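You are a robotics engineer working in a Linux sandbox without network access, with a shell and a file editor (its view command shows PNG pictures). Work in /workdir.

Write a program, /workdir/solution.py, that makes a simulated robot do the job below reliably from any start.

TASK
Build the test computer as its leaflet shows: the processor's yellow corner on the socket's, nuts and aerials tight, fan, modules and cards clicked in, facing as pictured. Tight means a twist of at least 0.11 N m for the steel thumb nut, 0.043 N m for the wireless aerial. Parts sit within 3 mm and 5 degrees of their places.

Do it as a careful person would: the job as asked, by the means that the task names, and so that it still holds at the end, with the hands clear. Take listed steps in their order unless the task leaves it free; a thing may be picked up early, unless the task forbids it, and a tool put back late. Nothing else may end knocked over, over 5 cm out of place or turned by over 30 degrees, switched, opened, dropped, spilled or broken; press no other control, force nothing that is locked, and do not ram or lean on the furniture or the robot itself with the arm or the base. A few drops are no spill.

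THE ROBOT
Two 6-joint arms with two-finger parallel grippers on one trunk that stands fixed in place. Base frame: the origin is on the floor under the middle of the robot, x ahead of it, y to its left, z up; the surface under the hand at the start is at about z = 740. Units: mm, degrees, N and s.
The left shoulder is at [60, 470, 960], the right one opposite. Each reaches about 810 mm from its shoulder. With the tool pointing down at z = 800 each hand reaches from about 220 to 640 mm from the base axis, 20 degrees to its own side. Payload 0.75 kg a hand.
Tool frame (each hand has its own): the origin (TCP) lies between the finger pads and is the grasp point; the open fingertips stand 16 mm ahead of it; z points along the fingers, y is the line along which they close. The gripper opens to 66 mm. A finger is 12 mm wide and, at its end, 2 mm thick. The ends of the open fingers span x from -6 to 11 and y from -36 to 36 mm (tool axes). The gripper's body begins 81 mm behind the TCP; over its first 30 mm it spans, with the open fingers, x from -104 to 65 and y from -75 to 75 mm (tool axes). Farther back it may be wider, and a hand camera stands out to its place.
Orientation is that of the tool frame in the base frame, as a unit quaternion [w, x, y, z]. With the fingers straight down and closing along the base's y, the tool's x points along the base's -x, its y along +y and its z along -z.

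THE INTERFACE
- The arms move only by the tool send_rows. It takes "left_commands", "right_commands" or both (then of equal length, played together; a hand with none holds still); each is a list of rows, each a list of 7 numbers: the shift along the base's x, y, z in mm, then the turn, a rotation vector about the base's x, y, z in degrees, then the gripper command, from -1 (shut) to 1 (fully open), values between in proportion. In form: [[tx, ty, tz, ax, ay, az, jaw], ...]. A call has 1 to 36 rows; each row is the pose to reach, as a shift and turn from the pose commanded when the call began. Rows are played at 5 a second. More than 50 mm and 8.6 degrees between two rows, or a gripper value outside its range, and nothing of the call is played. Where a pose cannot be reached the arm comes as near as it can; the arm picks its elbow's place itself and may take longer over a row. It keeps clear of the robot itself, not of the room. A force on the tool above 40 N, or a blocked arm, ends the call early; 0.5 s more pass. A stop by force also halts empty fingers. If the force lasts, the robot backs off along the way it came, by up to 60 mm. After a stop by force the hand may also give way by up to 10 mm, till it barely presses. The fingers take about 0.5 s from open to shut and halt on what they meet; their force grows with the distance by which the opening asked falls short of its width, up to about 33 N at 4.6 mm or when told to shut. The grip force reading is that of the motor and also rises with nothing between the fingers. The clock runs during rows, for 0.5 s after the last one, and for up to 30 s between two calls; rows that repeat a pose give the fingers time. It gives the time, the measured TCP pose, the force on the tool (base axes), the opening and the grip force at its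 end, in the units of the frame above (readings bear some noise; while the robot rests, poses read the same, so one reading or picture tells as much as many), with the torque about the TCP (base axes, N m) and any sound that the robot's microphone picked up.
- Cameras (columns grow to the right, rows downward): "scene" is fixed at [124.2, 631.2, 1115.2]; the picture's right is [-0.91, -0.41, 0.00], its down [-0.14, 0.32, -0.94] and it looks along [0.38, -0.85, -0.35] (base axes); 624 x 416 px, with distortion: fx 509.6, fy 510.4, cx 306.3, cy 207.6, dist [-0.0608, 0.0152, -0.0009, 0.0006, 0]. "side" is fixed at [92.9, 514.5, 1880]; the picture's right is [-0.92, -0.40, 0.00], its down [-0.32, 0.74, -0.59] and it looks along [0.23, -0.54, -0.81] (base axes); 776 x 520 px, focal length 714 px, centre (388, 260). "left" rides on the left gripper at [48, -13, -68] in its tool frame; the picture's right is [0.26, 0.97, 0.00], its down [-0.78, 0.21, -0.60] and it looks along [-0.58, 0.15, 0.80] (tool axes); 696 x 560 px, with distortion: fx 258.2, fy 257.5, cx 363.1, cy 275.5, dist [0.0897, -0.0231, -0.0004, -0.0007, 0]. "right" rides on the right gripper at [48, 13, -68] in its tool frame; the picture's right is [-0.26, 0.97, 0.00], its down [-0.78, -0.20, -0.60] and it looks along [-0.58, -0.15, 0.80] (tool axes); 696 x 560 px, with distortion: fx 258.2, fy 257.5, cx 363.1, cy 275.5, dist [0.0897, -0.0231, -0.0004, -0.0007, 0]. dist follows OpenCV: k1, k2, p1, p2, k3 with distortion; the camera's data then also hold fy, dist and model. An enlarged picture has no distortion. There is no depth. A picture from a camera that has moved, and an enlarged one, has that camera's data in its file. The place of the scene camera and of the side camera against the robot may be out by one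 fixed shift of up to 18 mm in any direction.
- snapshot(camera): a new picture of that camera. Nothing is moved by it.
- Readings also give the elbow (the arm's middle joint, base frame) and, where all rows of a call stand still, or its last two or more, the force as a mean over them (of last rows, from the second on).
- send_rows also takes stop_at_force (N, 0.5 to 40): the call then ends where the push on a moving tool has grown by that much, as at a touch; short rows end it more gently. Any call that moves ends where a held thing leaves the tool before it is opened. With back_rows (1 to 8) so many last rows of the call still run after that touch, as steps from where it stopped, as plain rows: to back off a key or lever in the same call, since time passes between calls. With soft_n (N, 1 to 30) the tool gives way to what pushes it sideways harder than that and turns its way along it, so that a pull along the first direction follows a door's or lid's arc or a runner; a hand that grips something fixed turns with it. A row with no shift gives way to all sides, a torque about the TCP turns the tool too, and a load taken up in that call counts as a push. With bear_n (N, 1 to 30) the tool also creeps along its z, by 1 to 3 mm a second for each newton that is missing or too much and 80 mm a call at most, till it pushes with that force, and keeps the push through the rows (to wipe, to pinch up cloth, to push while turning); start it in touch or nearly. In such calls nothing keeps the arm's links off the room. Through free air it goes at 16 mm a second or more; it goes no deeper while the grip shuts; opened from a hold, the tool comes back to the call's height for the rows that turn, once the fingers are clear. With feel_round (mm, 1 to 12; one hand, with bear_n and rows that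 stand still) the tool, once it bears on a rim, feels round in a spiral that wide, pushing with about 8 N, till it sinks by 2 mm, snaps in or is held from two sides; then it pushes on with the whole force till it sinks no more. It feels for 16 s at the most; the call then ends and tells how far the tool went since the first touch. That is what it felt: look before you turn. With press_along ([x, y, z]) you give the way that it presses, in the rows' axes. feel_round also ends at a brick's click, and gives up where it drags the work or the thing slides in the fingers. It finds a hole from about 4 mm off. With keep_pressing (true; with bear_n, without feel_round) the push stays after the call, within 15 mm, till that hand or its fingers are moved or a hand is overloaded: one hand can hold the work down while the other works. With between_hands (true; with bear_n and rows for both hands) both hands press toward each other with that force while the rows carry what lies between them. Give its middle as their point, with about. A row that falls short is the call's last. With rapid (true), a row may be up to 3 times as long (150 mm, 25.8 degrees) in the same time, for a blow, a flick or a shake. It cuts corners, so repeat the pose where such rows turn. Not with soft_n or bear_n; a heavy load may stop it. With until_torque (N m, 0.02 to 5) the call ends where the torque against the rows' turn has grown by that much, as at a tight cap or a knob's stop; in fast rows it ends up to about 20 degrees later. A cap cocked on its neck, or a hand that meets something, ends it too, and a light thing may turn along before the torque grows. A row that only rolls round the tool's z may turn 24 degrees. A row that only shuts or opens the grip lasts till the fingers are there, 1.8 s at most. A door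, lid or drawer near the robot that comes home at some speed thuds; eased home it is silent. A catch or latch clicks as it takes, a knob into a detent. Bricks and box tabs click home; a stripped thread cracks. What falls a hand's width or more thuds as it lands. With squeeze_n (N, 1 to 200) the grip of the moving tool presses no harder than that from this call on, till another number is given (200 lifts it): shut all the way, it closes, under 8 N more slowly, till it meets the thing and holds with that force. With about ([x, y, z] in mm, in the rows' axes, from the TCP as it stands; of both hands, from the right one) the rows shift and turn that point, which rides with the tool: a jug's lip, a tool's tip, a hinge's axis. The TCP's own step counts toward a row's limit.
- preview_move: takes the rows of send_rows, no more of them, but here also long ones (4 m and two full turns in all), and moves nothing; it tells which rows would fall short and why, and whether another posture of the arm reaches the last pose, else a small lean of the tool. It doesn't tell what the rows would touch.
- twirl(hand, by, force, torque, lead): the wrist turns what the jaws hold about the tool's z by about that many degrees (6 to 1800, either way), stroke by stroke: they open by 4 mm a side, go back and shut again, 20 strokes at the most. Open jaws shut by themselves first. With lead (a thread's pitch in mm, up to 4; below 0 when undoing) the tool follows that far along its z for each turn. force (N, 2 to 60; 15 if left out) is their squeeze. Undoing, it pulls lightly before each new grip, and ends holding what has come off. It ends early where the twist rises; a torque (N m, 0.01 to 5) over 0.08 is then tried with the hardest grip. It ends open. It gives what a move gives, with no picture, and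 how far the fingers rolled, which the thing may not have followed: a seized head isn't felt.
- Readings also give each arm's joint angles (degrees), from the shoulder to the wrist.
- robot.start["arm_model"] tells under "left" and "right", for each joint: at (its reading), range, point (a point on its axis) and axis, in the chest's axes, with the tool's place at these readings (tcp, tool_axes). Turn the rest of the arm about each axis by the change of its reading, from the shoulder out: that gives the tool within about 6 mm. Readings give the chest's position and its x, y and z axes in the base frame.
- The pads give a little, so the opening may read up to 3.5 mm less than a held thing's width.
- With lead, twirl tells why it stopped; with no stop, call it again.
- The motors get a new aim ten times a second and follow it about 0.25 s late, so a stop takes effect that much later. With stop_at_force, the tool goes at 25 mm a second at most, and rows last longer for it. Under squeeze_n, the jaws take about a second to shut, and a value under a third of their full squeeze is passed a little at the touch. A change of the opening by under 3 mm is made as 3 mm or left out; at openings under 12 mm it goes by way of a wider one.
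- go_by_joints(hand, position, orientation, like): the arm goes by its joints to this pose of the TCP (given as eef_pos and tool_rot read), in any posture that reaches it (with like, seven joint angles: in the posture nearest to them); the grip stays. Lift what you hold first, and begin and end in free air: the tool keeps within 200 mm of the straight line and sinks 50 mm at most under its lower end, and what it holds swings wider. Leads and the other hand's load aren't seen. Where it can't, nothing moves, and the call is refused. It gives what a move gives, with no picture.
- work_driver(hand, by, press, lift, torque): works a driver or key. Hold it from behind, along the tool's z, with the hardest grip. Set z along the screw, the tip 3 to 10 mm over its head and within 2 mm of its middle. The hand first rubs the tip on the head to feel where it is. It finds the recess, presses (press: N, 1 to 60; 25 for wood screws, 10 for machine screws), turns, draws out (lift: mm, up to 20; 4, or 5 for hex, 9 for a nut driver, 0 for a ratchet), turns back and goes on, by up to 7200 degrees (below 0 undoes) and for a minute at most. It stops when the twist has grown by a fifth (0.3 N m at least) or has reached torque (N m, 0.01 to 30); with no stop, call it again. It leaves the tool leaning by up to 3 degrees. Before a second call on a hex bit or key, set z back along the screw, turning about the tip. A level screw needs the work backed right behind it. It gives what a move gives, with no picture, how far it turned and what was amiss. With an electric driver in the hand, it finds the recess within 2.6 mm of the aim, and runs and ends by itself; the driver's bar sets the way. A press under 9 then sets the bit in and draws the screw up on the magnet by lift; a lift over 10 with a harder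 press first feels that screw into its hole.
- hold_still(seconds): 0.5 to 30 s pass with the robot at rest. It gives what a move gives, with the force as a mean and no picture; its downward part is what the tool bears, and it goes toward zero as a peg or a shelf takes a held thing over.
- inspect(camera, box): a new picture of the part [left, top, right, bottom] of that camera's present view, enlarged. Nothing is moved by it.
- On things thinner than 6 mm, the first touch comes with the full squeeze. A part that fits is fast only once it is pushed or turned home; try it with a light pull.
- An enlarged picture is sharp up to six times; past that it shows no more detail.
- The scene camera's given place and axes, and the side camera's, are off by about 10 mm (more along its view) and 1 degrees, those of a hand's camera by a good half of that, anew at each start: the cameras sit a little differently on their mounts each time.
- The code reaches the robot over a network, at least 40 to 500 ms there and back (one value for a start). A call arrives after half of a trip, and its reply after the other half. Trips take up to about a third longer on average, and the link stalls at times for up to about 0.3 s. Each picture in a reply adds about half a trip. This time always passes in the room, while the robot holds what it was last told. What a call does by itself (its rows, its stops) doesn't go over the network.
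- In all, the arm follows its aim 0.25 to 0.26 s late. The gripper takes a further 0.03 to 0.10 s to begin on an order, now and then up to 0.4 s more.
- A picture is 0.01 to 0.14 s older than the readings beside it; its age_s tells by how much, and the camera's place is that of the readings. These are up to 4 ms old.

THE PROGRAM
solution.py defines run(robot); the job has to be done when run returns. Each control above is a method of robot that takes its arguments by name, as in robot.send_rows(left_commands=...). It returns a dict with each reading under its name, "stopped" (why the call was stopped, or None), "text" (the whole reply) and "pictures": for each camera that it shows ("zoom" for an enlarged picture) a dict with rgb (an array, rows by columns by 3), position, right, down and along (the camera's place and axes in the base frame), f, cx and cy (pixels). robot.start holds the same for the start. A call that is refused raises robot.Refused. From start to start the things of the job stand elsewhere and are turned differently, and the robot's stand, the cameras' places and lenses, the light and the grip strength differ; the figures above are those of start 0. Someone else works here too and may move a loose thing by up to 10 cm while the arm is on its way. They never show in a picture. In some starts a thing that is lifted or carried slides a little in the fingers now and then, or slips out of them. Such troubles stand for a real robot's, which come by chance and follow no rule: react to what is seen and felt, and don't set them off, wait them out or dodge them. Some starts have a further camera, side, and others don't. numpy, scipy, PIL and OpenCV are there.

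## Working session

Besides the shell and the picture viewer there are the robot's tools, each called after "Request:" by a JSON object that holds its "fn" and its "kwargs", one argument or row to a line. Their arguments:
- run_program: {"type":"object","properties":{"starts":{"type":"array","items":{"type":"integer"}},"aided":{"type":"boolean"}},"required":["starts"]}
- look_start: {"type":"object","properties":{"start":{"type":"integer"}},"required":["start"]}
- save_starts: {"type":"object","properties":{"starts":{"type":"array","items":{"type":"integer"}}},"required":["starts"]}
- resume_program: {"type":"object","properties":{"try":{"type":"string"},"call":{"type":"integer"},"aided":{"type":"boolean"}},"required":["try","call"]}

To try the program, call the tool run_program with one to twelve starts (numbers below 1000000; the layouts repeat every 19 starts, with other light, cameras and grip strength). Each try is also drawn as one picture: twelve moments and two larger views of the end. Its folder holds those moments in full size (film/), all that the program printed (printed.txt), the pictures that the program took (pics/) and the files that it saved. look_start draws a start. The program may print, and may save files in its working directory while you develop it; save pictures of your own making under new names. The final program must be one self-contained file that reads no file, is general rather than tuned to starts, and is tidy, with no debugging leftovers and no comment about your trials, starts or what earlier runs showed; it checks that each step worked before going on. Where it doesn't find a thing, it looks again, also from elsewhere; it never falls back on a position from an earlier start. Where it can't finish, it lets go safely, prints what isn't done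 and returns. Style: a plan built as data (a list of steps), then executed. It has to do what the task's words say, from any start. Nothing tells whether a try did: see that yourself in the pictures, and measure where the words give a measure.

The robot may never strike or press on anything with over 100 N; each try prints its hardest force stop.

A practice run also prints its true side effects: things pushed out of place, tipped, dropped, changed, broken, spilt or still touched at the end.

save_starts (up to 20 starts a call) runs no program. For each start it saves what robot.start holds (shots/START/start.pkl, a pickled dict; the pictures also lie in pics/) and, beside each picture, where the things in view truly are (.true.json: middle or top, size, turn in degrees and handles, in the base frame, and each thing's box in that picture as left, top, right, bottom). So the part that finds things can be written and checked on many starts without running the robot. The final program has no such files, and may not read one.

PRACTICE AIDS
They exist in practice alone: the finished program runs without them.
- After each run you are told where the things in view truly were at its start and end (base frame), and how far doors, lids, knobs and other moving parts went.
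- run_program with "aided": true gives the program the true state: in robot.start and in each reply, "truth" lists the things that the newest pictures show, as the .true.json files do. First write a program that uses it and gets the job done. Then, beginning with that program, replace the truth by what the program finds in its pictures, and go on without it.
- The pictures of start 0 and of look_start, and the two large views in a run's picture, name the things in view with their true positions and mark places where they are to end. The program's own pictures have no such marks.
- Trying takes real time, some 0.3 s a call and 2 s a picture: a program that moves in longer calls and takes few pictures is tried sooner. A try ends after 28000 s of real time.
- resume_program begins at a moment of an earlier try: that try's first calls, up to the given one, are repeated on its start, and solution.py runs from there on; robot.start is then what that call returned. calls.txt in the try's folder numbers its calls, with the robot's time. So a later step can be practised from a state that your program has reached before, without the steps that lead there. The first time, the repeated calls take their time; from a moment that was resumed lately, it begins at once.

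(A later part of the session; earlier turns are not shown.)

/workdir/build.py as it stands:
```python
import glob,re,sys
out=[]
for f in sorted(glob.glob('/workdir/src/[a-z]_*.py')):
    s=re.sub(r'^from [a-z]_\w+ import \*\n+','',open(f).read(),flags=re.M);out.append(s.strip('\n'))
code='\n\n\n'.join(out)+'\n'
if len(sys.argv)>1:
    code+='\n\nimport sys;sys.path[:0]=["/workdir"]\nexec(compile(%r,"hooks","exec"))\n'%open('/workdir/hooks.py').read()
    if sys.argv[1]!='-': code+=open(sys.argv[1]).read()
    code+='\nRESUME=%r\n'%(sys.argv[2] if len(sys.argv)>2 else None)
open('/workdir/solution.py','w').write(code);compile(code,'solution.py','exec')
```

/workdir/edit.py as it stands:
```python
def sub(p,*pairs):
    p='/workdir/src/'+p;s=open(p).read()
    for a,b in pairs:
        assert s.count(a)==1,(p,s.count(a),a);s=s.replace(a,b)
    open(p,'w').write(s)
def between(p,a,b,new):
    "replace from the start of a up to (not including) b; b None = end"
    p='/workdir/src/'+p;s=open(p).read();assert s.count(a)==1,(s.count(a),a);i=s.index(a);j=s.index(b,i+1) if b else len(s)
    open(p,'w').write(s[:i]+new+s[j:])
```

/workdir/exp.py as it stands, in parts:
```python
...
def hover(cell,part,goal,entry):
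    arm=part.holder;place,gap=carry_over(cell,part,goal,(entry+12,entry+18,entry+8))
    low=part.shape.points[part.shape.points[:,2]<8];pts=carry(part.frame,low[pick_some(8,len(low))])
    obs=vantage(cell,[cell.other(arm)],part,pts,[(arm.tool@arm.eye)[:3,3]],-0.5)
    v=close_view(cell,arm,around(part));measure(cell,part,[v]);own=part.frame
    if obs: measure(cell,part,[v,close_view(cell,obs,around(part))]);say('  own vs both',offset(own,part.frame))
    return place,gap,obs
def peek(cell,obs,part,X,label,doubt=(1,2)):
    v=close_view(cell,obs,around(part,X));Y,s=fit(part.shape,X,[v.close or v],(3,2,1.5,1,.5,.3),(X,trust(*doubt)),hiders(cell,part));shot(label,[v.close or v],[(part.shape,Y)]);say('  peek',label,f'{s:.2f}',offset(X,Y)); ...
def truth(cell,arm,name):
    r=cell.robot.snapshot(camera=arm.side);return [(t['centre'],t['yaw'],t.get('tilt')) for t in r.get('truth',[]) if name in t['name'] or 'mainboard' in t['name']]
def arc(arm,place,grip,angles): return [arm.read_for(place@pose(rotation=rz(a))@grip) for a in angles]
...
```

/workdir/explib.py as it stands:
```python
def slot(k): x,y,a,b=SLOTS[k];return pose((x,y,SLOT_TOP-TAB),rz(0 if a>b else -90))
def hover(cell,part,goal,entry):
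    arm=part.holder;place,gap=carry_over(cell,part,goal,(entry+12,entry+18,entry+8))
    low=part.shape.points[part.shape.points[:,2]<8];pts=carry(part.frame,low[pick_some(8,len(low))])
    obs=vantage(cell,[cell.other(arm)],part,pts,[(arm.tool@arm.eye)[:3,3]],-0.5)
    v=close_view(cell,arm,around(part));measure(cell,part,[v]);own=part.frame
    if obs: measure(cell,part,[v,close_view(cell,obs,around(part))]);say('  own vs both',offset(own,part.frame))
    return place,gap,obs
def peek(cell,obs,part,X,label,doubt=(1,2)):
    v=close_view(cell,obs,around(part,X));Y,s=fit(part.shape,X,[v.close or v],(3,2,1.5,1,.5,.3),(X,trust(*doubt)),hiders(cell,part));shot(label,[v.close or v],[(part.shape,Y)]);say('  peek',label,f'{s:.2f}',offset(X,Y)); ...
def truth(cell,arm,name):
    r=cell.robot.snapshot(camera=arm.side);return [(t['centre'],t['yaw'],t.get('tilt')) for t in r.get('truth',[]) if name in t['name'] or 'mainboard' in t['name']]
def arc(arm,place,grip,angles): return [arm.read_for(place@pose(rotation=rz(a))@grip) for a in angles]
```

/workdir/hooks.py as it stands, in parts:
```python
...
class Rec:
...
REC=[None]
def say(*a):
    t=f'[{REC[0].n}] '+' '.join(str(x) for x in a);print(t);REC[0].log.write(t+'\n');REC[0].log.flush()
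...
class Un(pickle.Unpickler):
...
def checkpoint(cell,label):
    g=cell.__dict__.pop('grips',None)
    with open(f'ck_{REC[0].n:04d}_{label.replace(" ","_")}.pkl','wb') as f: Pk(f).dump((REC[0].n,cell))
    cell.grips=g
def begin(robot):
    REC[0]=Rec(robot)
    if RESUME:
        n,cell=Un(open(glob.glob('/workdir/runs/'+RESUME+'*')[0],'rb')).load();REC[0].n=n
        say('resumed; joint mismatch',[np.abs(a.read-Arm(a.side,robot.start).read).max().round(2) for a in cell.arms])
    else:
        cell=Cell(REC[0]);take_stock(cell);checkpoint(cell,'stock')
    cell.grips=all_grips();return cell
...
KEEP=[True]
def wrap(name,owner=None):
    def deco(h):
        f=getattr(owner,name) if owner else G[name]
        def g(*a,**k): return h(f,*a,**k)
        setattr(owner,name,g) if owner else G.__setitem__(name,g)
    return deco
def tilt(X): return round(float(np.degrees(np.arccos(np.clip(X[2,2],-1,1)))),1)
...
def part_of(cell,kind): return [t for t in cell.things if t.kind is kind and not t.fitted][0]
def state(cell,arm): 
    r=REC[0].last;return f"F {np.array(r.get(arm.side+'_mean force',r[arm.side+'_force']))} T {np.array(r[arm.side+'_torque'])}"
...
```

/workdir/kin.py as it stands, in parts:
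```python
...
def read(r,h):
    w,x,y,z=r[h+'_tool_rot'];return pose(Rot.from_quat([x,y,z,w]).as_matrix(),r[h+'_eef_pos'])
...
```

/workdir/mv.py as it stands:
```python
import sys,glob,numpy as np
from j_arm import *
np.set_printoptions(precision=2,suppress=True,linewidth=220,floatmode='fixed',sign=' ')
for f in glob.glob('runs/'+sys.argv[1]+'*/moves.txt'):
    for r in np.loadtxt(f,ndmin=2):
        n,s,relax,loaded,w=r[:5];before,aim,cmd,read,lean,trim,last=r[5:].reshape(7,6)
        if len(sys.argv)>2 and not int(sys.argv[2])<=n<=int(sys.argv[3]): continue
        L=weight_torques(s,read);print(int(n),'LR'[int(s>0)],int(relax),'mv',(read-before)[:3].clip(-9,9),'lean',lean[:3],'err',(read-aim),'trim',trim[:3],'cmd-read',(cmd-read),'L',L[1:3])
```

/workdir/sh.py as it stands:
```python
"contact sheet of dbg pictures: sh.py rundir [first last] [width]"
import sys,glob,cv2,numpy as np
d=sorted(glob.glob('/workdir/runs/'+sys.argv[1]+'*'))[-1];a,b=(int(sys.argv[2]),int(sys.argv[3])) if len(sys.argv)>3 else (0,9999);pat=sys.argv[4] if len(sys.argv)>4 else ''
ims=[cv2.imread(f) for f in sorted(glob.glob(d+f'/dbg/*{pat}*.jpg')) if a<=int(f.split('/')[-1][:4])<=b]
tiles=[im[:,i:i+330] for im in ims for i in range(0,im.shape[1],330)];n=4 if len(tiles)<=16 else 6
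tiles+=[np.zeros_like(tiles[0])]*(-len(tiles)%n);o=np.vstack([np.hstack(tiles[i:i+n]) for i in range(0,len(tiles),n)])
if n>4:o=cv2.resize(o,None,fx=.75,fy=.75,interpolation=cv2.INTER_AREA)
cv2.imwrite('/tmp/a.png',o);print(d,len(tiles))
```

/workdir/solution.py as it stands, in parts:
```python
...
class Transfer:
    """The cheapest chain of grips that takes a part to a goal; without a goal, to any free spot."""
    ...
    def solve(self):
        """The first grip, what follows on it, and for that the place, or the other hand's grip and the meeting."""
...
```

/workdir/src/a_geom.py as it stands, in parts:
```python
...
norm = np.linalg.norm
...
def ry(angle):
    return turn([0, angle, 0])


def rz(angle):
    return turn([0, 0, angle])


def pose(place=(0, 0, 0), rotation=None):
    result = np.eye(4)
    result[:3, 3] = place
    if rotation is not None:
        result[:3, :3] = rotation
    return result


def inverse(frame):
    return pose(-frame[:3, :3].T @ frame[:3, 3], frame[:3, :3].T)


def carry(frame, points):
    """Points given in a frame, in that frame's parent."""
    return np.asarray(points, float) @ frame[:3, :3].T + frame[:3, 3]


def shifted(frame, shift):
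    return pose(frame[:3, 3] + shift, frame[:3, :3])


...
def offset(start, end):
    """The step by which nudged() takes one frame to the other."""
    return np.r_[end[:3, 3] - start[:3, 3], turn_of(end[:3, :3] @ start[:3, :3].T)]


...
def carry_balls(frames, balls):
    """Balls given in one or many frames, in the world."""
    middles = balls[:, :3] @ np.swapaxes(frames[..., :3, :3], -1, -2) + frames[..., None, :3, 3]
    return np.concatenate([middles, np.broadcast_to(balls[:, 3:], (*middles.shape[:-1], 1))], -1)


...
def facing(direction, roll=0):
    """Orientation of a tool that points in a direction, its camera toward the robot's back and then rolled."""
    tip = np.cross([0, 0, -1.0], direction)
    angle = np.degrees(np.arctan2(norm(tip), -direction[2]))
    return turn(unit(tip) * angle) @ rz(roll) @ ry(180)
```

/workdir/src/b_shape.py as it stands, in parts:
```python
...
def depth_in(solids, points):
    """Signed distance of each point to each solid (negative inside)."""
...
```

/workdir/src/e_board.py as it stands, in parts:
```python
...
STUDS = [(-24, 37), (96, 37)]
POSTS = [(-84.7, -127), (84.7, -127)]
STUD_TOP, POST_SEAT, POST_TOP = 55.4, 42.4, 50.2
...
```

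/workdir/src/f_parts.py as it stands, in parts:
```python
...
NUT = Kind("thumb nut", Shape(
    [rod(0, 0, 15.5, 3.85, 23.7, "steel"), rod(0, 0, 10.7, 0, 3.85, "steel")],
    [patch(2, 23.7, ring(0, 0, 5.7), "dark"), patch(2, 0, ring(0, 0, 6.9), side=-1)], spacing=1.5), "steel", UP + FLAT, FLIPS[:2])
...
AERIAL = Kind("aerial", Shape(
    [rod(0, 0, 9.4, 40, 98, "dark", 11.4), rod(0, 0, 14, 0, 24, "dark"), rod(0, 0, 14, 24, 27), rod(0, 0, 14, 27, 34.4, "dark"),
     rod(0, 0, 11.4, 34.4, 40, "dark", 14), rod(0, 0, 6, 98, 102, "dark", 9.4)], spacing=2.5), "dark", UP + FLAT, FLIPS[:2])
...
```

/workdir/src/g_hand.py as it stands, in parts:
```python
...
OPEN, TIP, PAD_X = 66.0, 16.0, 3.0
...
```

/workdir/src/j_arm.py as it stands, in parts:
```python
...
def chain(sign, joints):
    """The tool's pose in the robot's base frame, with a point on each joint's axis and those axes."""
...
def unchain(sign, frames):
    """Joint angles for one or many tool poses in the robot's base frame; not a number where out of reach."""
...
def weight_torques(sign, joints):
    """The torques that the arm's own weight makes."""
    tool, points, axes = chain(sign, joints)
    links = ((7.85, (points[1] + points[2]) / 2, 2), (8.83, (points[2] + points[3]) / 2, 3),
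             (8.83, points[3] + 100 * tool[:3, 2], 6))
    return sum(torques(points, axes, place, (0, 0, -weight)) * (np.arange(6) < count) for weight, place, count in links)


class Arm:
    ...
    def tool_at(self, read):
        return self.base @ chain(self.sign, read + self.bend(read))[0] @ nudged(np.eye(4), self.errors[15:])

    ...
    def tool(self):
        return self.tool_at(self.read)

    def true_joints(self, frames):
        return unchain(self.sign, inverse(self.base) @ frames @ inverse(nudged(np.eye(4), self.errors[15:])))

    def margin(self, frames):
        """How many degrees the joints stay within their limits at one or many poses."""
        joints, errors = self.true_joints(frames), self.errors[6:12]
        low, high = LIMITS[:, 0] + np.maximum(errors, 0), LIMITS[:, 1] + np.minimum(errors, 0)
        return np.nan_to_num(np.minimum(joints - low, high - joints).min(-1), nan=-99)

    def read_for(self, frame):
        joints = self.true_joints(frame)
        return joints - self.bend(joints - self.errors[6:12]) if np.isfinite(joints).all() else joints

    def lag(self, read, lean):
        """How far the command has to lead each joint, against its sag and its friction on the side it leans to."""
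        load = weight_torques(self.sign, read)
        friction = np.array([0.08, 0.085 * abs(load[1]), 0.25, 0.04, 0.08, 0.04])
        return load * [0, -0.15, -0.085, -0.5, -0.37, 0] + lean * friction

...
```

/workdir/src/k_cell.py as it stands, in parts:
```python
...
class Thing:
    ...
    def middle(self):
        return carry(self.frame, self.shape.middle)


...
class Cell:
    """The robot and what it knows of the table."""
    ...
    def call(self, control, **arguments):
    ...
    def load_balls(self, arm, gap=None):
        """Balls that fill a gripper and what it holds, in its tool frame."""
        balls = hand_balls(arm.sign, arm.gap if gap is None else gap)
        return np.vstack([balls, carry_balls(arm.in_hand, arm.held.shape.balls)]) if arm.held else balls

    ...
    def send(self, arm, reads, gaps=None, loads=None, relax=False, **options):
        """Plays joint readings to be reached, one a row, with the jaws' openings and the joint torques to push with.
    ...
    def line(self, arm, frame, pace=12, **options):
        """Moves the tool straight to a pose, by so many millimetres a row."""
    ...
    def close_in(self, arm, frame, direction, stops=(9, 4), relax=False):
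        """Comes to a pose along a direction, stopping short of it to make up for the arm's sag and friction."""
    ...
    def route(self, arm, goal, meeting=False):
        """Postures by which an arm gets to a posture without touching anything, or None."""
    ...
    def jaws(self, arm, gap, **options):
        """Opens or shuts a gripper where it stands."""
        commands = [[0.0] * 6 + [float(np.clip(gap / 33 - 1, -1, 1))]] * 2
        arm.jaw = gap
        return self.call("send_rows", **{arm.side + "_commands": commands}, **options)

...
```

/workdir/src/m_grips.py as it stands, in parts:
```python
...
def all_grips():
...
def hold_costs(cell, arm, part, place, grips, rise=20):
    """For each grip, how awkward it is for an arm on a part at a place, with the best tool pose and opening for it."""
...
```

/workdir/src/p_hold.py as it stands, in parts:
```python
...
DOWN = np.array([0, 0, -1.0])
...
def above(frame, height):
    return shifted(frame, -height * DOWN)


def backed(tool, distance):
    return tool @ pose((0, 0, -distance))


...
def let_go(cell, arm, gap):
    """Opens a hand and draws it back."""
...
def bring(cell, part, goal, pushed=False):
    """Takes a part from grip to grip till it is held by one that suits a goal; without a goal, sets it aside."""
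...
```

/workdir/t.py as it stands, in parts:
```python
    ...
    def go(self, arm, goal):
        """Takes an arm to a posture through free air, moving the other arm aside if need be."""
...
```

```bash
cd /workdir && ./py mv.py 026 354 370 | sed 's/mv.*err/err/; s/trim.*cmd/cmd/' ; ./py mv.py 025 336 346 | sed 's/mv.*err/err/; s/trim.*cmd/cmd/'
```

```text
355 L 0 err [-0.03 -0.08  0.11 -0.03 -0.17  0.19] cmd-read [ 0.05 -0.96 -0.55 -0.01  0.25 -0.20] L [ 8.56  3.51]
356 L 0 err [-0.12 -0.06  0.06  0.16 -0.19 -0.06] cmd-read [ 0.16 -0.91 -0.57 -0.21  0.26  0.03] L [ 8.57  3.51]
357 L 0 err [-0.13  0.00 -0.01  0.25 -0.18 -0.13] cmd-read [ 0.20 -1.08 -0.43 -0.30  0.21  0.09] L [ 8.57  3.51]
358 L 0 err [-0.07 -0.03  0.06  0.15 -0.33 -0.00] cmd-read [ 0.15 -1.30 -0.33 -0.19  0.31 -0.04] L [ 8.57  3.51]
359 L 0 err [ 0.05  0.06 -0.13 -0.10 -0.07  0.49] cmd-read [ 0.03 -1.73  0.08  0.06 -0.02 -0.53] L [ 8.57  3.51]
360 L 0 err [ 0.05  0.06 -0.13 -0.11  0.01  0.12] cmd-read [ 0.03 -2.07  0.08  0.08 -0.10 -0.16] L [ 8.56  3.51]
361 L 0 err [-0.12  0.05 -0.13 -0.12  0.29  0.62] cmd-read [ 0.17 -2.06  0.08  0.10 -0.38 -0.66] L [ 8.56  3.50]
362 L 0 err [-0.57 -0.01  0.01 -0.34 -0.20  0.20] cmd-read [ 0.60 -2.00 -0.06  0.35  0.11 -0.24] L [ 8.56  3.51]
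363 L 0 err [-0.76 -0.01 -0.07 -0.53 -1.12  1.04] cmd-read [ 0.76 -1.90 -0.05  0.55  1.05 -1.08] L [ 8.58  3.53]
337 L 0 err [-0.01 -0.24  0.15  0.14 -0.27 -0.04] cmd-read [ 0.03 -0.80 -0.60 -0.18  0.33  0.02] L [ 8.56  3.51]
338 L 0 err [-0.04 -0.21  0.10  0.20 -0.18  0.10] cmd-read [ 0.08 -0.68 -0.59 -0.25  0.23 -0.13] L [ 8.56  3.51]
339 L 0 err [-0.07 -0.13 -0.06  0.25  0.00 -0.18] cmd-read [ 0.14 -0.80 -0.36 -0.30  0.01  0.14] L [ 8.57  3.51]
340 L 0 err [-0.07 -0.13 -0.04  0.23 -0.03 -0.16] cmd-read [ 0.15 -0.98 -0.20 -0.28 -0.02  0.12] L [ 8.57  3.51]
341 L 0 err [-0.03 -0.10 -0.16  0.10 -0.08 -0.20] cmd-read [ 0.11 -1.28  0.11 -0.15 -0.01  0.16] L [ 8.57  3.52]
342 L 0 err [ 0.02 -0.10 -0.16  0.10 -0.06  0.40] cmd-read [ 0.05 -1.54  0.11 -0.14 -0.03 -0.44] L [ 8.57  3.51]
343 L 0 err [ 0.13 -0.14 -0.04 -0.05 -0.18  0.35] cmd-read [-0.07 -1.67 -0.01  0.03  0.09 -0.39] L [ 8.56  3.51]
344 L 0 err [ 0.20 -0.17  0.03 -0.19 -0.12  0.28] cmd-read [-0.17 -1.64 -0.08  0.19  0.02 -0.32] L [ 8.55  3.51]
345 L 0 err [ 0.15 -0.18  0.08 -0.07 -0.08  0.45] cmd-read [-0.14 -1.45 -0.18  0.10  0.01 -0.49] L [ 8.55  3.51]
346 L 0 err [ 0.14 -0.22  0.15 -0.13 -0.09  0.35] cmd-read [-0.15 -1.08 -0.42  0.16  0.06 -0.39] L [ 8.55  3.50]
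```

```bash
cd /workdir && cat explib.py > exp.py; cat >> exp.py <<'EOF'
def run(robot):
    cell=begin(robot);arm,obs=cell.arms;part=min([t for t in cell.things if t.kind is NUT],key=lambda t:norm(t.middle[:2]-STUDS[0]))
    place=pose((*STUDS[0],42.5));grip=pose((0,0,13+16),ry(180))@pose((-3,0,0));A=np.arange(-360,360,5.);J=arm.true_joints(np.array([place@pose(rotation=rz(a))@grip for a in A]))[:,5]
    mid=A[np.argmin(np.abs(J)+np.abs(A)*1e-3)];now=mid-150
    cell.jaws(arm,24);cell.send(arm,arc(arm,above(place,3),grip,np.linspace(now,mid+150,30)));now=mid+150
    cell.close_in(arm,place@pose(rotation=rz(now))@grip,DOWN,(4,),relax=True)
    cell.jaws(arm,0,squeeze_n=200);say('stroke',truth(cell,obs,'nut')[1:]);checkpoint(cell,'grip')
    for j,step in enumerate([30]*3+[8]*24):
        r=cell.send(arm,arc(arm,place,grip,np.linspace(now,now-step,4)[1:]));now-=step;T=truth(cell,obs,'nut')[1:] if j%3==2 else None
        say(int(mid+150-now),f"{r['left_torque'][2]:.2f} lag {unchain(arm.sign,arm.command)[5]-arm.read[5]:.1f}",(arm.tool[:3,3]-arm.tool_at(arm.aim)[:3,3]).round(1),[(t[0][:2],t[1]) for t in T] if T else '')
    cell.jaws(arm,24);say(truth(cell,obs,'nut')[1:])
EOF
./py build.py exp.py 025_start9/ck_0346
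```

```text
(no output)
```

Request:
{"fn": "resume_program", "kwargs": {
  "try": "025_start9",
  "call": 346,
  "aided": true
}}

```text
start 9: the program ran to its end; ended at 694 s after 46 calls; force stops 0; side effects: none; picture: runs/027_start9/film.png
truly, at the start (base frame, mm): processor middle [320.0, 280.0, 765.0], turned -90.0 degrees; copper heat sink middle [419.0, 459.0, 763.0], turned -14.0 degrees; steel thumb nut middle [258.0, 341.0, 747.0], turned -152.0 degrees; steel thumb nut middle [606.0, 294.0, 748.0], turned 167.0 degrees; cooler fan middle [558.0, 489.0, 747.0], turned -113.0 degrees; red memory stick middle [495.0, -105.0, 773.0], turned -90.0 degrees; red memory stick middle [495.0, -150.0, 773.0], turned -90.0 degrees; yellow power module middle [596.0, -202.0, 747.0], turned -1.0 degrees; orange drive module middle [450.0, -215.0, 778.0], turned -90.0 degrees; graphics card middle [563.0, -297.0, 755.0], turned -165.0 degrees; blue sound card middle [315.0, -172.0, 780.0], turned -90.0 degrees; wireless aerial middle [540.0, 400.0, 803.0], turned -90.0 degrees; wireless aerial middle [485.0, 345.0, 803.0], turned -90.0 degrees; test bench mainboard middle [440.0, 80.0, 774.0], turned -90.0 degrees; computer parts board middle [425.0, 80.0, 751.0], turned -90.0 degrees
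truly, at the end (base frame, mm): copper heat sink middle [475.0, 117.0, 794.0], turned 90.0 degrees; steel thumb nut middle [258.0, 341.0, 747.0], turned -152.0 degrees; steel thumb nut middle [416.0, 117.0, 794.0], turned 39.0 degrees; cooler fan middle [558.0, 489.0, 747.0], turned -113.0 degrees; red memory stick middle [495.0, -105.0, 773.0], turned -90.0 degrees; red memory stick middle [495.0, -150.0, 773.0], turned -90.0 degrees; yellow power module middle [596.0, -202.0, 747.0], turned -1.0 degrees; orange drive module middle [450.0, -215.0, 778.0], turned -90.0 degrees; graphics card middle [563.0, -298.0, 755.0], turned -165.0 degrees; blue sound card middle [315.0, -172.0, 780.0], turned -90.0 degrees; wireless aerial middle [540.0, 400.0, 803.0], turned -90.0 degrees; wireless aerial middle [485.0, 345.0, 803.0], turned -90.0 degrees; test bench mainboard middle [440.0, 80.0, 774.0], turned -90.0 degrees; computer parts board middle [425.0, 80.0, 751.0], turned -90.0 degrees; test computer leaflet middle [743.0, 85.0, 873.0], turned -94.0 degrees; macro pad board middle [735.0, 250.0, 546.0], turned -90.0 degrees
[346] resumed; joint mismatch [np.float64(0.08), np.float64(0.14)]
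[353]   shut left gap 14.7 force 32.6
[354] stroke [([416.0, 117.0, 794.0], -127.0, 0), ([440.0, 80.0, 774.0], -90.0, 0)]
[355] 30 0.08 lag -0.4 [ 0.  -1.3  1.1] 
[356] 60 0.00 lag 0.1 [-0.3 -1.1  0.8] 
[358] 90 0.03 lag -0.0 [-0.3 -0.8  0.8] [([416.0, 117.0], 143.0), ([440.0, 80.0], -90.0)]
[359] 98 0.03 lag -0.0 [-0.3 -0.7  0.8] 
[360] 106 0.04 lag -0.2 [-0.4 -0.5  0.8] 
[362] 114 0.07 lag 0.3 [-0.4 -0.3  0.8] [([416.0, 117.0], 119.0), ([440.0, 80.0], -90.0)]
[363] 122 0.03 lag 0.0 [-0.3 -0.1  0.5] 
[364] 130 0.07 lag 0.1 [-0.1 -0.2  0.4] 
[366] 138 0.10 lag 0.3 [-0.2 -0.1  0.6] [([416.0, 117.0], 95.0), ([440.0, 80.0], -90.0)]
[367] 146 0.06 lag -0.3 [0.  0.  0.6] 
[368] 154 0.08 lag -0.3 [0.  0.  0.6] 
[370] 162 0.15 lag -0.7 [ 0.2 -0.   0.6] [([416.0, 117.0], 71.0), ([440.0, 80.0], -90.0)]
[371] 170 0.14 lag -1.0 [ 0.4 -0.1  0.6] 
[372] 178 0.25 lag -1.6 [ 0.5 -0.3  0.4] 
[374] 186 0.12 lag -1.3 [ 0.6 -0.9  0.6] [([416.0, 117.0], 57.0), ([440.0, 80.0], -90.0)]
[375] 194 0.05 lag -0.8 [ 0.4 -1.5  0.8] 
[376] 202 -0.01 lag -0.2 [ 0.5 -1.3  0.8] 
[378] 210 0.14 lag -1.3 [ 0.5 -1.   0.8] [([416.0, 117.0], 55.0), ([440.0, 80.0], -90.0)]
[379] 218 0.28 lag -1.9 [ 0.4 -1.   0.8] 
[380] 226 0.29 lag -2.6 [ 0.2 -1.5  0.9] 
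[382] 234 0.27 lag -2.1 [-0.  -1.6  0.6] [([416.0, 117.0], 42.0), ([440.0, 80.0], -90.0)]
[383] 242 0.22 lag -1.5 [-0.1 -1.4  0.5] 
[384] 250 0.13 lag -1.3 [ 0.3 -0.9  0.6] 
[386] 258 0.02 lag -0.0 [ 0.6 -0.8  0.6] [([416.0, 117.0], 41.0), ([440.0, 80.0], -90.0)]
[387] 266 0.08 lag -0.7 [ 0.5 -1.   0.8] 
[388] 274 0.33 lag -2.4 [ 0.6 -1.1  1. ] 
[390] 282 0.25 lag -2.1 [ 1. -1.  1.] [([416.0, 117.0], 39.0), ([440.0, 80.0], -90.0)]
[392] [([416.0, 117.0, 794.0], 39.0, 0), ([440.0, 80.0, 774.0], -90.0, 0)]
```

```bash
cd /workdir
cat explib.py > exp.py; cat >> exp.py <<'EOF'
def run(robot):
    cell=begin(robot);part=part_of(cell,AERIAL);goal=pose((*POSTS[0],POST_TOP));bring(cell,part,goal);arm=part.holder;checkpoint(cell,'held')
    place,gap,obs=hover(cell,part,goal,0);tool=place@inverse(arm.in_hand);say('tilt',tilt(tool),arm.side,inverse(arm.in_hand)[:3,3])
    for k in range(3):
        cell.close_in(arm,above(tool,2),DOWN,(8,4));o=offset(above(place,2),part.frame);say('  at entry',o,state(cell,arm))
        if norm(o[:2])<.6: break
    checkpoint(cell,'entry')
    for h in (-1,-3.5,-6,-8):
        cell.line(arm,above(tool,h),4);say('  lowered to',h,offset(place,part.frame),state(cell,arm))
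        if part.frame[2,3]-place[2,3]>h+2: break
    cell.line(arm,above(tool,part.frame[2,3]-place[2,3]-.5),4,relax=True)
    peek(cell,obs,part,part.frame,'on post');checkpoint(cell,'on post');X=part.frame
    let_go(cell,arm,gap);part.frame=peek(cell,obs,part,X,'released',(3,3));checkpoint(cell,'released');say(truth(cell,obs,'aerial'))
    cell.go(obs,obs.rest);a=obs;say('before',a.read-a.aim,unchain(a.sign,a.command)-a.read)
    r=cell.call('send_rows',**{a.side+'_commands':[[0,0,0,0,0,8*i,1] for i in range(1,9)]},until_torque=.02);q=a.read;say('stopped',r['stopped'],q-a.aim)
    cell.call('hold_still',seconds=2);say('after 2 s',a.read-q)
    a.command=chain(a.sign,q)[0];a.aim=q;a.lean=np.zeros(6);a.trim=np.zeros(6)
    for d in (3,-3,3,-3): cell.send(a,list(np.linspace(a.aim,q+d,4))+[q+d]*2);say('err',a.read-a.aim)
EOF
./py build.py exp.py 021_start9/ck_0146
```

```text
(no output)
```

Request:
{"fn": "resume_program", "kwargs": {
  "try": "021_start9",
  "call": 146,
  "aided": true
}}

```text
start 9: the program crashed; ended at 282 s after 8 calls; force stops 0; side effects: none; picture: runs/028_start9/film.png
truly, at the start (base frame, mm): processor middle [320.0, 280.0, 765.0], turned -90.0 degrees; copper heat sink middle [419.0, 459.0, 763.0], turned -14.0 degrees; steel thumb nut middle [258.0, 341.0, 747.0], turned -152.0 degrees; steel thumb nut middle [606.0, 294.0, 748.0], turned 167.0 degrees; cooler fan middle [558.0, 489.0, 747.0], turned -113.0 degrees; red memory stick middle [495.0, -105.0, 773.0], turned -90.0 degrees; red memory stick middle [495.0, -150.0, 773.0], turned -90.0 degrees; yellow power module middle [596.0, -202.0, 747.0], turned -1.0 degrees; orange drive module middle [450.0, -215.0, 778.0], turned -90.0 degrees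; graphics card middle [563.0, -297.0, 755.0], turned -165.0 degrees; blue sound card middle [315.0, -172.0, 780.0], turned -90.0 degrees; wireless aerial middle [540.0, 400.0, 803.0], turned -90.0 degrees; wireless aerial middle [485.0, 345.0, 803.0], turned -90.0 degrees; test bench mainboard middle [440.0, 80.0, 774.0], turned -90.0 degrees; computer parts board middle [425.0, 80.0, 751.0], turned -90.0 degrees
truly, at the end (base frame, mm): processor middle [476.0, 117.0, 776.0], turned -89.0 degrees; copper heat sink middle [475.0, 118.0, 794.0], turned 90.0 degrees; steel thumb nut middle [258.0, 341.0, 747.0], turned -152.0 degrees; steel thumb nut middle [606.0, 294.0, 748.0], turned 167.0 degrees; cooler fan middle [558.0, 489.0, 747.0], turned -113.0 degrees; red memory stick middle [495.0, -105.0, 773.0], turned -90.0 degrees; red memory stick middle [495.0, -150.0, 773.0], turned -90.0 degrees; yellow power module middle [596.0, -202.0, 747.0], turned -1.0 degrees; orange drive module middle [450.0, -215.0, 778.0], turned -90.0 degrees; graphics card middle [563.0, -297.0, 755.0], turned -165.0 degrees; blue sound card middle [315.0, -172.0, 780.0], turned -90.0 degrees; wireless aerial middle [540.0, 400.0, 803.0], turned -90.0 degrees; wireless aerial middle [485.0, 345.0, 803.0], turned -90.0 degrees; test bench mainboard middle [440.0, 80.0, 774.0], turned -90.0 degrees; computer parts board middle [425.0, 80.0, 751.0], turned -90.0 degrees; blue shorts middle [776.0, 478.0, 774.0], its own corners (two of the hem, then the upper outer ends) [[785.0, 527.0, 741.0], [666.0, 520.0, 741.0], [654.0, 413.0, 744.0], [803.0, 387.0, 743.0]], the middle of its top edge [698.0, 458.0, 741.0], 18% lying open
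[146] resumed; joint mismatch [np.float64(0.18), np.float64(0.05)]
[152]   find aerial 0.50 [100.1  319.87  63.13] tilt 0.0 moved 1.2 0
[152]   plan aerial left set in 0.0s 0.8
Traceback (most recent call last):
  File "solution.py", line 2130, in run
    cell=begin(robot);part=part_of(cell,AERIAL);goal=pose((*POSTS[0],POST_TOP));bring(cell,part,goal);arm=part.holder;checkpoint(cell,'held')
                                                                                ~~~~~^^^^^^^^^^^^^^^^
  File "solution.py", line 2102, in bring
    pick_up(cell, arm, part, grips)
    ~~~~~~~^^^^^^^^^^^^^^^^^^^^^^^^
  File "solution.py", line 2059, in pick_up
    take(cell, arm, part, grips.frames[0], grips.widths[0], gaps[0])
    ~~~~^^^^^^^^^^^^^^^^^^^^^^^^^^^^^^^^^^^^^^^^^^^^^^^^^^^^^^^^^^^^
  File "hooks", line 60, in g
  File "hooks", line 88, in _
  File "solution.py", line 2024, in take
    come_near(cell, arm, [backed(part.frame @ grip, back) for back in (45, 30, 60, 18)])
    ~~~~~~~~~^^^^^^^^^^^^^^^^^^^^^^^^^^^^^^^^^^^^^^^^^^^^^^^^^^^^^^^^^^^^^^^^^^^^^^^^^^^
  File "solution.py", line 2018, in come_near
    raise NoWay(f"no free way for the {arm.side} arm")
<run_path>.NoWay: no free way for the left arm
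```

```bash
cd /workdir && cat > ck.py <<'EOF'
"offline: from ck import *; cell=load('021_start9/ck_0146')"
import subprocess,os,sys,glob,re,types
_code='\n'.join(re.sub(r'^from [a-z]_\w+ import \*\n+','',open(f).read(),flags=re.M) for f in sorted(glob.glob('/workdir/src/[a-z]_*.py')))
open('/tmp/all.py','w').write(_code);exec(compile(_code,'/tmp/all.py','exec'))
exec(open('/workdir/hooks.py').read().split("def wrap(")[0])
def load(name):
    n,cell=Un(open(glob.glob('/workdir/runs/'+name+'*')[0],'rb')).load();cell.grips=all_grips();return cell
def nearest(cell,balls,skip=()):
    out=[]
    for t in cell.things:
        if t.frame is not None and t not in skip:
            d=depth_in(t.shape.solids,carry(inverse(t.frame),balls[:,:3])).min(1)-balls[:,3];out.append((round(d.min(),1),t.name,balls[d.argmin()].round()))
    return sorted(out,key=lambda o:o[0])[:3]
EOF
cat > t.py <<'EOF'
from ck import *
cell=load('021_start9/ck_0146');part=[t for t in cell.things if t.kind is AERIAL][0];print(part.frame[:3,3])
arm,g,act,tg=Transfer(cell,part,pose((*POSTS[0],POST_TOP))).solve();print(arm.side,act)
_,tools,gaps=hold_costs(cell,arm,part,part.frame,g);T=tools[0];print(T,gaps,g.frames[0][:3,3]);arm.gap=gaps[0]
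for b in (0,18,30,45,60):
    F=backed(T,b);print(b,arm.margin(F),nearest(cell,carry_balls(F,cell.load_balls(arm))),cell.route(arm,arm.read_for(F)) is not None)
EOF
./py t.py
```

```text
[100.73 319.36  11.38]
left set in
[[  0.42  -0.9    0.07  98.59]
 [ -0.89  -0.43  -0.16 323.82]
 [  0.17  -0.    -0.99  45.64]
 [  0.     0.     0.     1.  ]] [34.] [ 5.01  0.   34.26]
0 31.417127406372465 [(np.float64(10.1), 'aerial', array([117., 327.,  32.,   1.])), (np.float64(17.7), 'tray', array([ 83., 314.,  31.,   1.])), (np.float64(24.7), 'aerial', array([ 48., 307., 147.,  27.]))] False
18 33.59646753638263 [(np.float64(10.7), 'aerial', array([ 84., 313.,  50.,   1.])), (np.float64(31.1), 'aerial', array([ 74., 299., 116.,  10.])), (np.float64(35.4), 'tray', array([ 82., 317.,  49.,   1.]))] False
30 35.10792323128534 [(np.float64(12.4), 'aerial', array([117., 327.,  62.,   1.])), (np.float64(32.7), 'aerial', array([ 74., 302., 113.,  10.])), (np.float64(47.2), 'tray', array([ 81., 319.,  61.,   1.]))] False
45 37.05961638968436 [(np.float64(12.6), 'aerial', array([116., 330.,  77.,   1.])), (np.float64(37.5), 'aerial', array([ 73., 305., 128.,  10.])), (np.float64(62.0), 'tray', array([ 80., 321.,  75.,   1.]))] False
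60 39.077060948819884 [(np.float64(13.2), 'aerial', array([115., 332.,  91.,   1.])), (np.float64(45.2), 'aerial', array([ 71., 307., 143.,  10.])), (np.float64(76.8), 'tray', array([ 78., 324.,  90.,   1.]))] False
```

```bash
cd /workdir && ./py -c "
from edit import *
sub('p_hold.py',('for back in (45, 30, 60, 18)])','for back in (45, 30, 60, 80, 100, 18)])'),
('''    for back in (40, 25, 15):
        if arm.margin(backed(tool, back)) > -2:''','''    within = -(carry(inverse(tool), carry(part.frame, part.shape.skin))[:, 2]).min() if part and part.kind is AERIAL else 0
    for back in (max(40, within + TIP + 10), 40, 25, 15):
        if arm.margin(backed(tool, back)) > -2:'''))
"; ./py build.py exp.py 021_start9/ck_0146
```

```text
(no output)
```

Request:
{"fn": "resume_program", "kwargs": {
  "try": "021_start9",
  "call": 146,
  "aided": true
}}

```text
start 9: the program ran to its end; ended at 357 s after 45 calls; force stops 0; side effects: none; picture: runs/029_start9/film.png
truly, at the start (base frame, mm): processor middle [320.0, 280.0, 765.0], turned -90.0 degrees; copper heat sink middle [419.0, 459.0, 763.0], turned -14.0 degrees; steel thumb nut middle [258.0, 341.0, 747.0], turned -152.0 degrees; steel thumb nut middle [606.0, 294.0, 748.0], turned 167.0 degrees; cooler fan middle [558.0, 489.0, 747.0], turned -113.0 degrees; red memory stick middle [495.0, -105.0, 773.0], turned -90.0 degrees; red memory stick middle [495.0, -150.0, 773.0], turned -90.0 degrees; yellow power module middle [596.0, -202.0, 747.0], turned -1.0 degrees; orange drive module middle [450.0, -215.0, 778.0], turned -90.0 degrees; graphics card middle [563.0, -297.0, 755.0], turned -165.0 degrees; blue sound card middle [315.0, -172.0, 780.0], turned -90.0 degrees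; wireless aerial middle [540.0, 400.0, 803.0], turned -90.0 degrees; wireless aerial middle [485.0, 345.0, 803.0], turned -90.0 degrees; test bench mainboard middle [440.0, 80.0, 774.0], turned -90.0 degrees; computer parts board middle [425.0, 80.0, 751.0], turned -90.0 degrees
truly, at the end (base frame, mm): processor middle [476.0, 117.0, 776.0], turned -89.0 degrees; copper heat sink middle [475.0, 118.0, 794.0], turned 90.0 degrees; steel thumb nut middle [258.0, 341.0, 747.0], turned -152.0 degrees; steel thumb nut middle [606.0, 294.0, 748.0], turned 167.0 degrees; cooler fan middle [558.0, 489.0, 747.0], turned -113.0 degrees; red memory stick middle [495.0, -105.0, 773.0], turned -90.0 degrees; red memory stick middle [495.0, -150.0, 773.0], turned -90.0 degrees; yellow power module middle [596.0, -202.0, 747.0], turned -1.0 degrees; orange drive module middle [450.0, -215.0, 778.0], turned -90.0 degrees; graphics card middle [563.0, -297.0, 755.0], turned -165.0 degrees; blue sound card middle [315.0, -172.0, 780.0], turned -90.0 degrees; wireless aerial middle [355.0, -47.0, 835.0], turned -53.0 degrees; wireless aerial middle [485.0, 345.0, 803.0], turned -90.0 degrees; computer parts board middle [425.0, 80.0, 751.0], turned -90.0 degrees; test bench mainboard middle [440.0, 80.0, 774.0], turned -90.0 degrees; test computer leaflet middle [743.0, 85.0, 873.0], turned -94.0 degrees
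[146] resumed; joint mismatch [np.float64(0.13), np.float64(0.11)]
[152]   find aerial 0.49 [100.01 319.73  63.3 ] tilt 0.0 moved 1.3 0
[152]   plan aerial left set in 0.0s 0.8
[163]   shut left gap 12.4 force 32.8
[163]   take aerial left tilt 10 open 34 sup 0.45 refit [-0.38  0.04  0.31  0.04  0.05 -0.01] gap 12.4/14.0 miss [ 0.84 -0.16 -0.56 -0.07 -0.13 -0.01]
[165]   measure aerial sup 0.37 gap 12.4 change [ 0.27 -0.01 -0.93 -0.9  -2.67 -0.19] doubt [0.7]
[165]   plan aerial left set in 0.0s 0.1
[170]   measure aerial sup 0.34 gap 12.4 change [-0.25 -0.3   0.01  0.09 -0.6  -0.04] doubt [0.15]
[172]   measure aerial sup 0.36 gap 12.4 change [ 0.61  0.06 -1.34  0.63  5.54  0.41] doubt [0.15, 0.7]
[172]   own vs both [ 2.14 -1.03  1.54 -2.16 -5.14 -0.34]
[172] tilt 172.4 left [ 5.6   0.29 31.44]
[175]   at entry [ 0.33  0.24  0.67 -0.06 -0.06  0.18] F [-0.28  0.65  2.01] T [0.1  0.12 0.01]
[176]   lowered to -1 [ 1.01 -0.32  1.66 -0.18 -0.02  0.17] F [-1.42  3.04  3.49] T [0.06 0.08 0.04]
[179]   peek on post 0.74 [-1.33 -0.37 -0.63  0.38  0.05  0.  ]
[183]   peek released 0.28 [-1.2   0.99 -1.55 -0.23  0.22 -0.  ]
[184] [([355.0, -47.0, 835.0], -53.0, 0), ([485.0, 345.0, 803.0], -90.0, 0), ([440.0, 80.0, 774.0], -90.0, 0)]
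[185] before [ 0.49  0.46  0.8  -0.36 -0.76  0.5 ] [-0.49 -0.73 -1.15  0.36  0.71 -0.5 ]
[186] stopped None [ -7.87   3.85  -1.58   8.92   4.54 -71.61]
[187] after 2 s [-0.08 -0.02 -0.06  0.13 -0.08 -0.18]
[188] err [-0.16 -0.47 -0.87 -0.15  0.   -0.28]
[189] err [ 0.19  0.25 -0.67  0.04  0.11  0.01]
[190] err [ 0.02 -0.31 -1.   -0.16  0.17  0.06]
[191] err [-0.37  0.2  -0.5   0.54 -0.08 -0.56]
```

```bash
cd /workdir && ./py sh.py 029_start9
```

```text
/workdir/runs/029_start9 12
```

View /tmp/a.png

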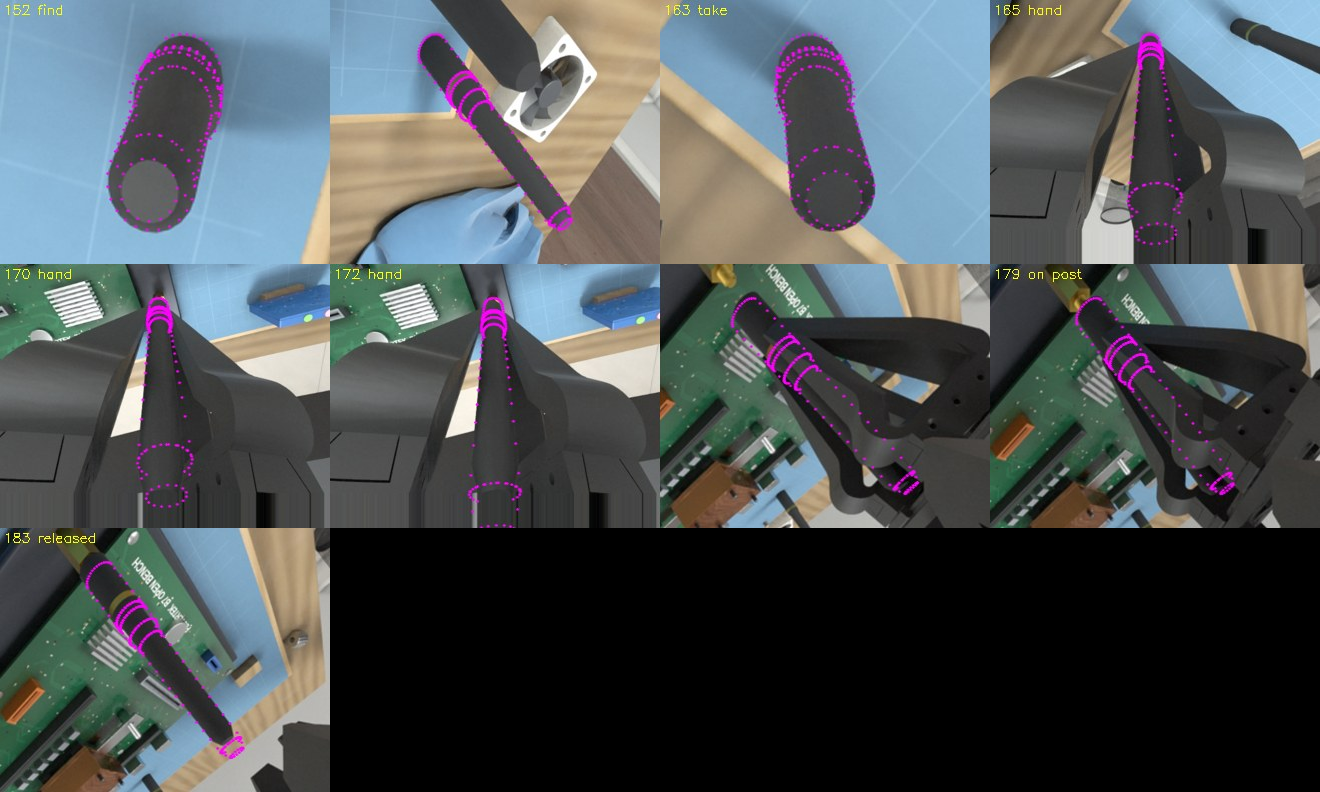

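```bash
cd /workdir && ./py mv.py 029 155 178 | sed 's/ L \[.*//; s/  */ /g'; ./py mv.py 025 222 227 | sed 's/ L \[.*//; s/  */ /g'; ./py mv.py 025 257 262 | sed 's/ L \[.*//; s/  */ /g'
```

```text
155 L 1 mv [-9.00 -7.77 4.59] lean [-0.00 0.00 0.00] err [-0.01 -0.06 -0.02 0.17 -0.25 -0.13] trim [-0.00 -0.00 -0.00] cmd-read [ 0.01 -1.09 -0.29 -0.12 0.21 0.13]
158 L 0 mv [ 1.19 7.35 1.54] lean [ 1.00 1.00 1.00] err [-0.10 -0.12 0.21 0.17 -0.48 0.12] trim [-0.00 -0.00 -0.00] cmd-read [ 0.18 -0.39 -0.24 -0.08 0.37 -0.16]
159 L 0 mv [ 0.28 0.82 0.00] lean [ 1.00 1.00 0.78] err [ 0.06 -0.05 0.23 0.23 0.02 -0.29] trim [ 0.04 0.02 -0.02] cmd-read [ 0.06 -0.45 -0.33 -0.15 -0.01 0.11]
160 L 0 mv [ 0.04 0.48 0.04] lean [ 1.00 1.00 0.48] err [ 0.03 -0.08 0.29 0.09 -0.07 -0.17] trim [ 0.01 0.00 -0.05] cmd-read [ 0.06 -0.43 -0.50 -0.13 -0.08 0.12]
161 L 0 mv [-0.00 0.69 -0.36] lean [ 1.00 1.00 0.05] err [-0.05 0.10 -0.04 0.01 0.34 -0.15] trim [-0.01 -0.01 -0.09] cmd-read [ 0.12 -0.63 -0.32 -0.07 -0.64 0.16]
164 L 1 mv [ 0.09 -2.11 -0.35] lean [ 0.00 -0.00 -0.00] err [ 0.08 0.30 -0.03 -0.16 -0.26 -0.00] trim [-0.01 -0.01 -0.08] cmd-read [-0.09 -1.50 -0.34 0.08 0.05 0.05]
168 L 1 mv [ 9.00 9.00 -9.00] lean [ 0.00 0.00 0.00] err [-0.07 -0.17 0.16 0.00 -0.29 -0.14] trim [-0.00 -0.00 -0.00] cmd-read [ 0.07 -1.28 -0.50 -0.06 0.23 0.14]
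169 R 1 mv [ 9.00 9.00 1.90] lean [ 0.00 0.00 0.00] err [ 0.07 0.23 0.01 -0.05 -0.52 0.04] trim [ 0.00 0.00 0.00] cmd-read [-0.07 -1.09 -0.29 0.28 0.60 -0.04]
173 L 0 mv [-1.16 3.96 -7.31] lean [-1.00 1.00 -1.00] err [-0.05 0.12 -0.24 0.01 0.20 -0.13] trim [-0.00 -0.00 -0.00] cmd-read [-0.03 -0.77 -0.35 -0.01 -0.16 0.09]
174 L 0 mv [ 0.00 0.14 0.54] lean [-0.97 1.00 1.00] err [-0.05 -0.01 0.04 -0.02 -0.29 -0.22] trim [ 0.02 -0.01 0.01] cmd-read [-0.01 -0.65 -0.12 0.04 0.18 0.25]
175 L 0 mv [ 0.03 0.14 0.36] lean [-0.95 1.00 1.00] err [-0.02 -0.14 0.15 -0.04 -0.08 0.17] trim [ 0.04 -0.02 0.01] cmd-read [-0.01 -0.52 -0.23 0.10 0.12 -0.03]
176 L 0 mv [-0.07 0.20 -0.20] lean [-0.93 1.00 1.00] err [-0.09 -0.15 -0.22 0.06 0.20 0.05] trim [ 0.04 -0.02 0.01] cmd-read [ 0.06 -0.51 0.14 -0.01 -0.17 0.10]
177 L 1 mv [ 0.05 -0.05 0.08] lean [-0.00 -0.00 -0.00] err [-0.05 -0.04 -0.02 -0.13 -0.09 0.18] trim [ 0.04 -0.02 0.01] cmd-read [ 0.08 -1.46 -0.31 0.16 0.20 -0.05]
223 L 0 mv [-0.13 0.02 -1.03] lean [-1.00 0.56 -0.16] err [-0.02 0.30 -0.29 0.02 -0.20 -0.03] trim [ 0.00 0.00 0.00] cmd-read [-0.06 -1.18 -0.06 0.02 0.20 0.06]
224 L 0 mv [-0.04 -0.65 -0.20] lean [-1.00 -1.00 -1.00] err [-0.06 0.30 -0.20 0.15 -0.30 0.11] trim [ 0.00 0.00 0.00] cmd-read [-0.02 -2.31 -0.36 -0.12 0.37 -0.07]
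225 L 0 mv [-0.00 0.20 0.23] lean [-0.97 1.00 1.00] err [-0.06 -0.05 -0.22 0.13 -0.04 0.12] trim [ 0.00 0.00 0.00] cmd-read [-0.02 -0.50 0.17 -0.09 -0.05 -0.09]
226 L 1 mv [ 0.03 0.23 0.65] lean [-0.00 0.00 0.00] err [-0.03 -0.20 0.28 -0.01 -0.37 0.07] trim [ 0.02 0.08 0.04] cmd-read [ 0.05 -1.00 -0.54 -0.03 0.51 -0.16]
259 L 0 mv [ 0.07 0.04 -0.58] lean [-0.15 0.45 -0.17] err [ 0.16 0.12 -0.27 -0.12 -0.02 -0.11] trim [-0.00 0.00 0.00] cmd-read [-0.17 -1.08 -0.08 0.15 0.03 0.15]
260 L 0 mv [-0.05 -0.26 -0.33] lean [-0.18 -1.00 -1.00] err [ 0.11 0.52 -0.31 0.00 0.31 0.03] trim [-0.00 0.00 0.00] cmd-read [-0.12 -2.52 -0.24 0.03 -0.24 0.01]
261 L 0 mv [-0.08 0.05 0.36] lean [-0.15 1.00 1.00] err [ 0.03 0.01 -0.20 0.13 -0.12 -0.19] trim [-0.00 0.00 0.00] cmd-read [-0.04 -0.56 0.14 -0.09 0.03 0.23]
262 L 1 mv [-0.05 0.58 0.27] lean [-0.00 0.00 0.00] err [-0.02 0.20 -0.08 0.08 0.15 0.04] trim [-0.02 0.04 0.03] cmd-read [-0.00 -1.45 -0.19 -0.17 0.03 0.06]
```

```bash
cd /workdir && cat > exp.py <<'EOF'
def run(robot):
    REC[0]=Rec(robot);cell=Cell(REC[0]);arm=cell.arms[1];rng=np.random.default_rng(1);out={}
    def raw(js):
        fr=[chain(arm.sign,j)[0] for j in js];cell.call('send_rows',right_commands=[[*offset(arm.command,f),1] for f in fr]);arm.command=fr[-1]
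    base=np.array([.2,.7,.4,.15,.15,.15])*[1,1,-1,1,1,1]
    V={'none':[0,0,0],'d1':[1.5,-1.35,1.2,-1.05,.9,-.75,.6,-.4,0,0],'d2':np.repeat([1.5,-1.3,1.1,-.9,.7,-.45,0],2),'d1big':[2.4,-2.1,1.8,-1.55,1.3,-1.1,.9,-.7,.5,-.3,0,0],'d2long':np.repeat([1.5,-1.4,1.3,-1.2,1.1,-1,.9,-.8,.7,-.6,.45,-.3,0],2)}
    for rad in (330,540):
        T=pose((60+rad*.94,-470+rad*.34,905),facing(np.array([0,0,-1.]),20));q0=unchain(1,T);cell.send(arm,list(np.linspace(arm.aim,q0,14)));arm.command=chain(1,q0+arm.lag(q0,arm.lean))[0]
        f=base*[1,abs(weight_torques(1,q0)[1])/8,1,1,1,1]
        for name,seq in V.items():
            E=[];P=[];C=[]
            for k in range(9):
                q=unchain(1,shifted(T,rng.uniform(-3,3,3)));c=q+arm.lag(q,0);raw([c+a*f for a in seq]);E.append(arm.read-q);P.append(offset(chain(1,q)[0],chain(1,arm.read)[0]))
            r=arm.read;cell.call('hold_still',seconds=3)
            E,P=np.array(E[1:]),np.array(P[1:]);say(rad,name,'mean',P.mean(0)[:3],'sd',P.std(0),'jsd',E.std(0),'creep',offset(chain(1,r)[0],chain(1,arm.read)[0])[:3])
EOF
./py build.py exp.py
```

```text
(no output)
```

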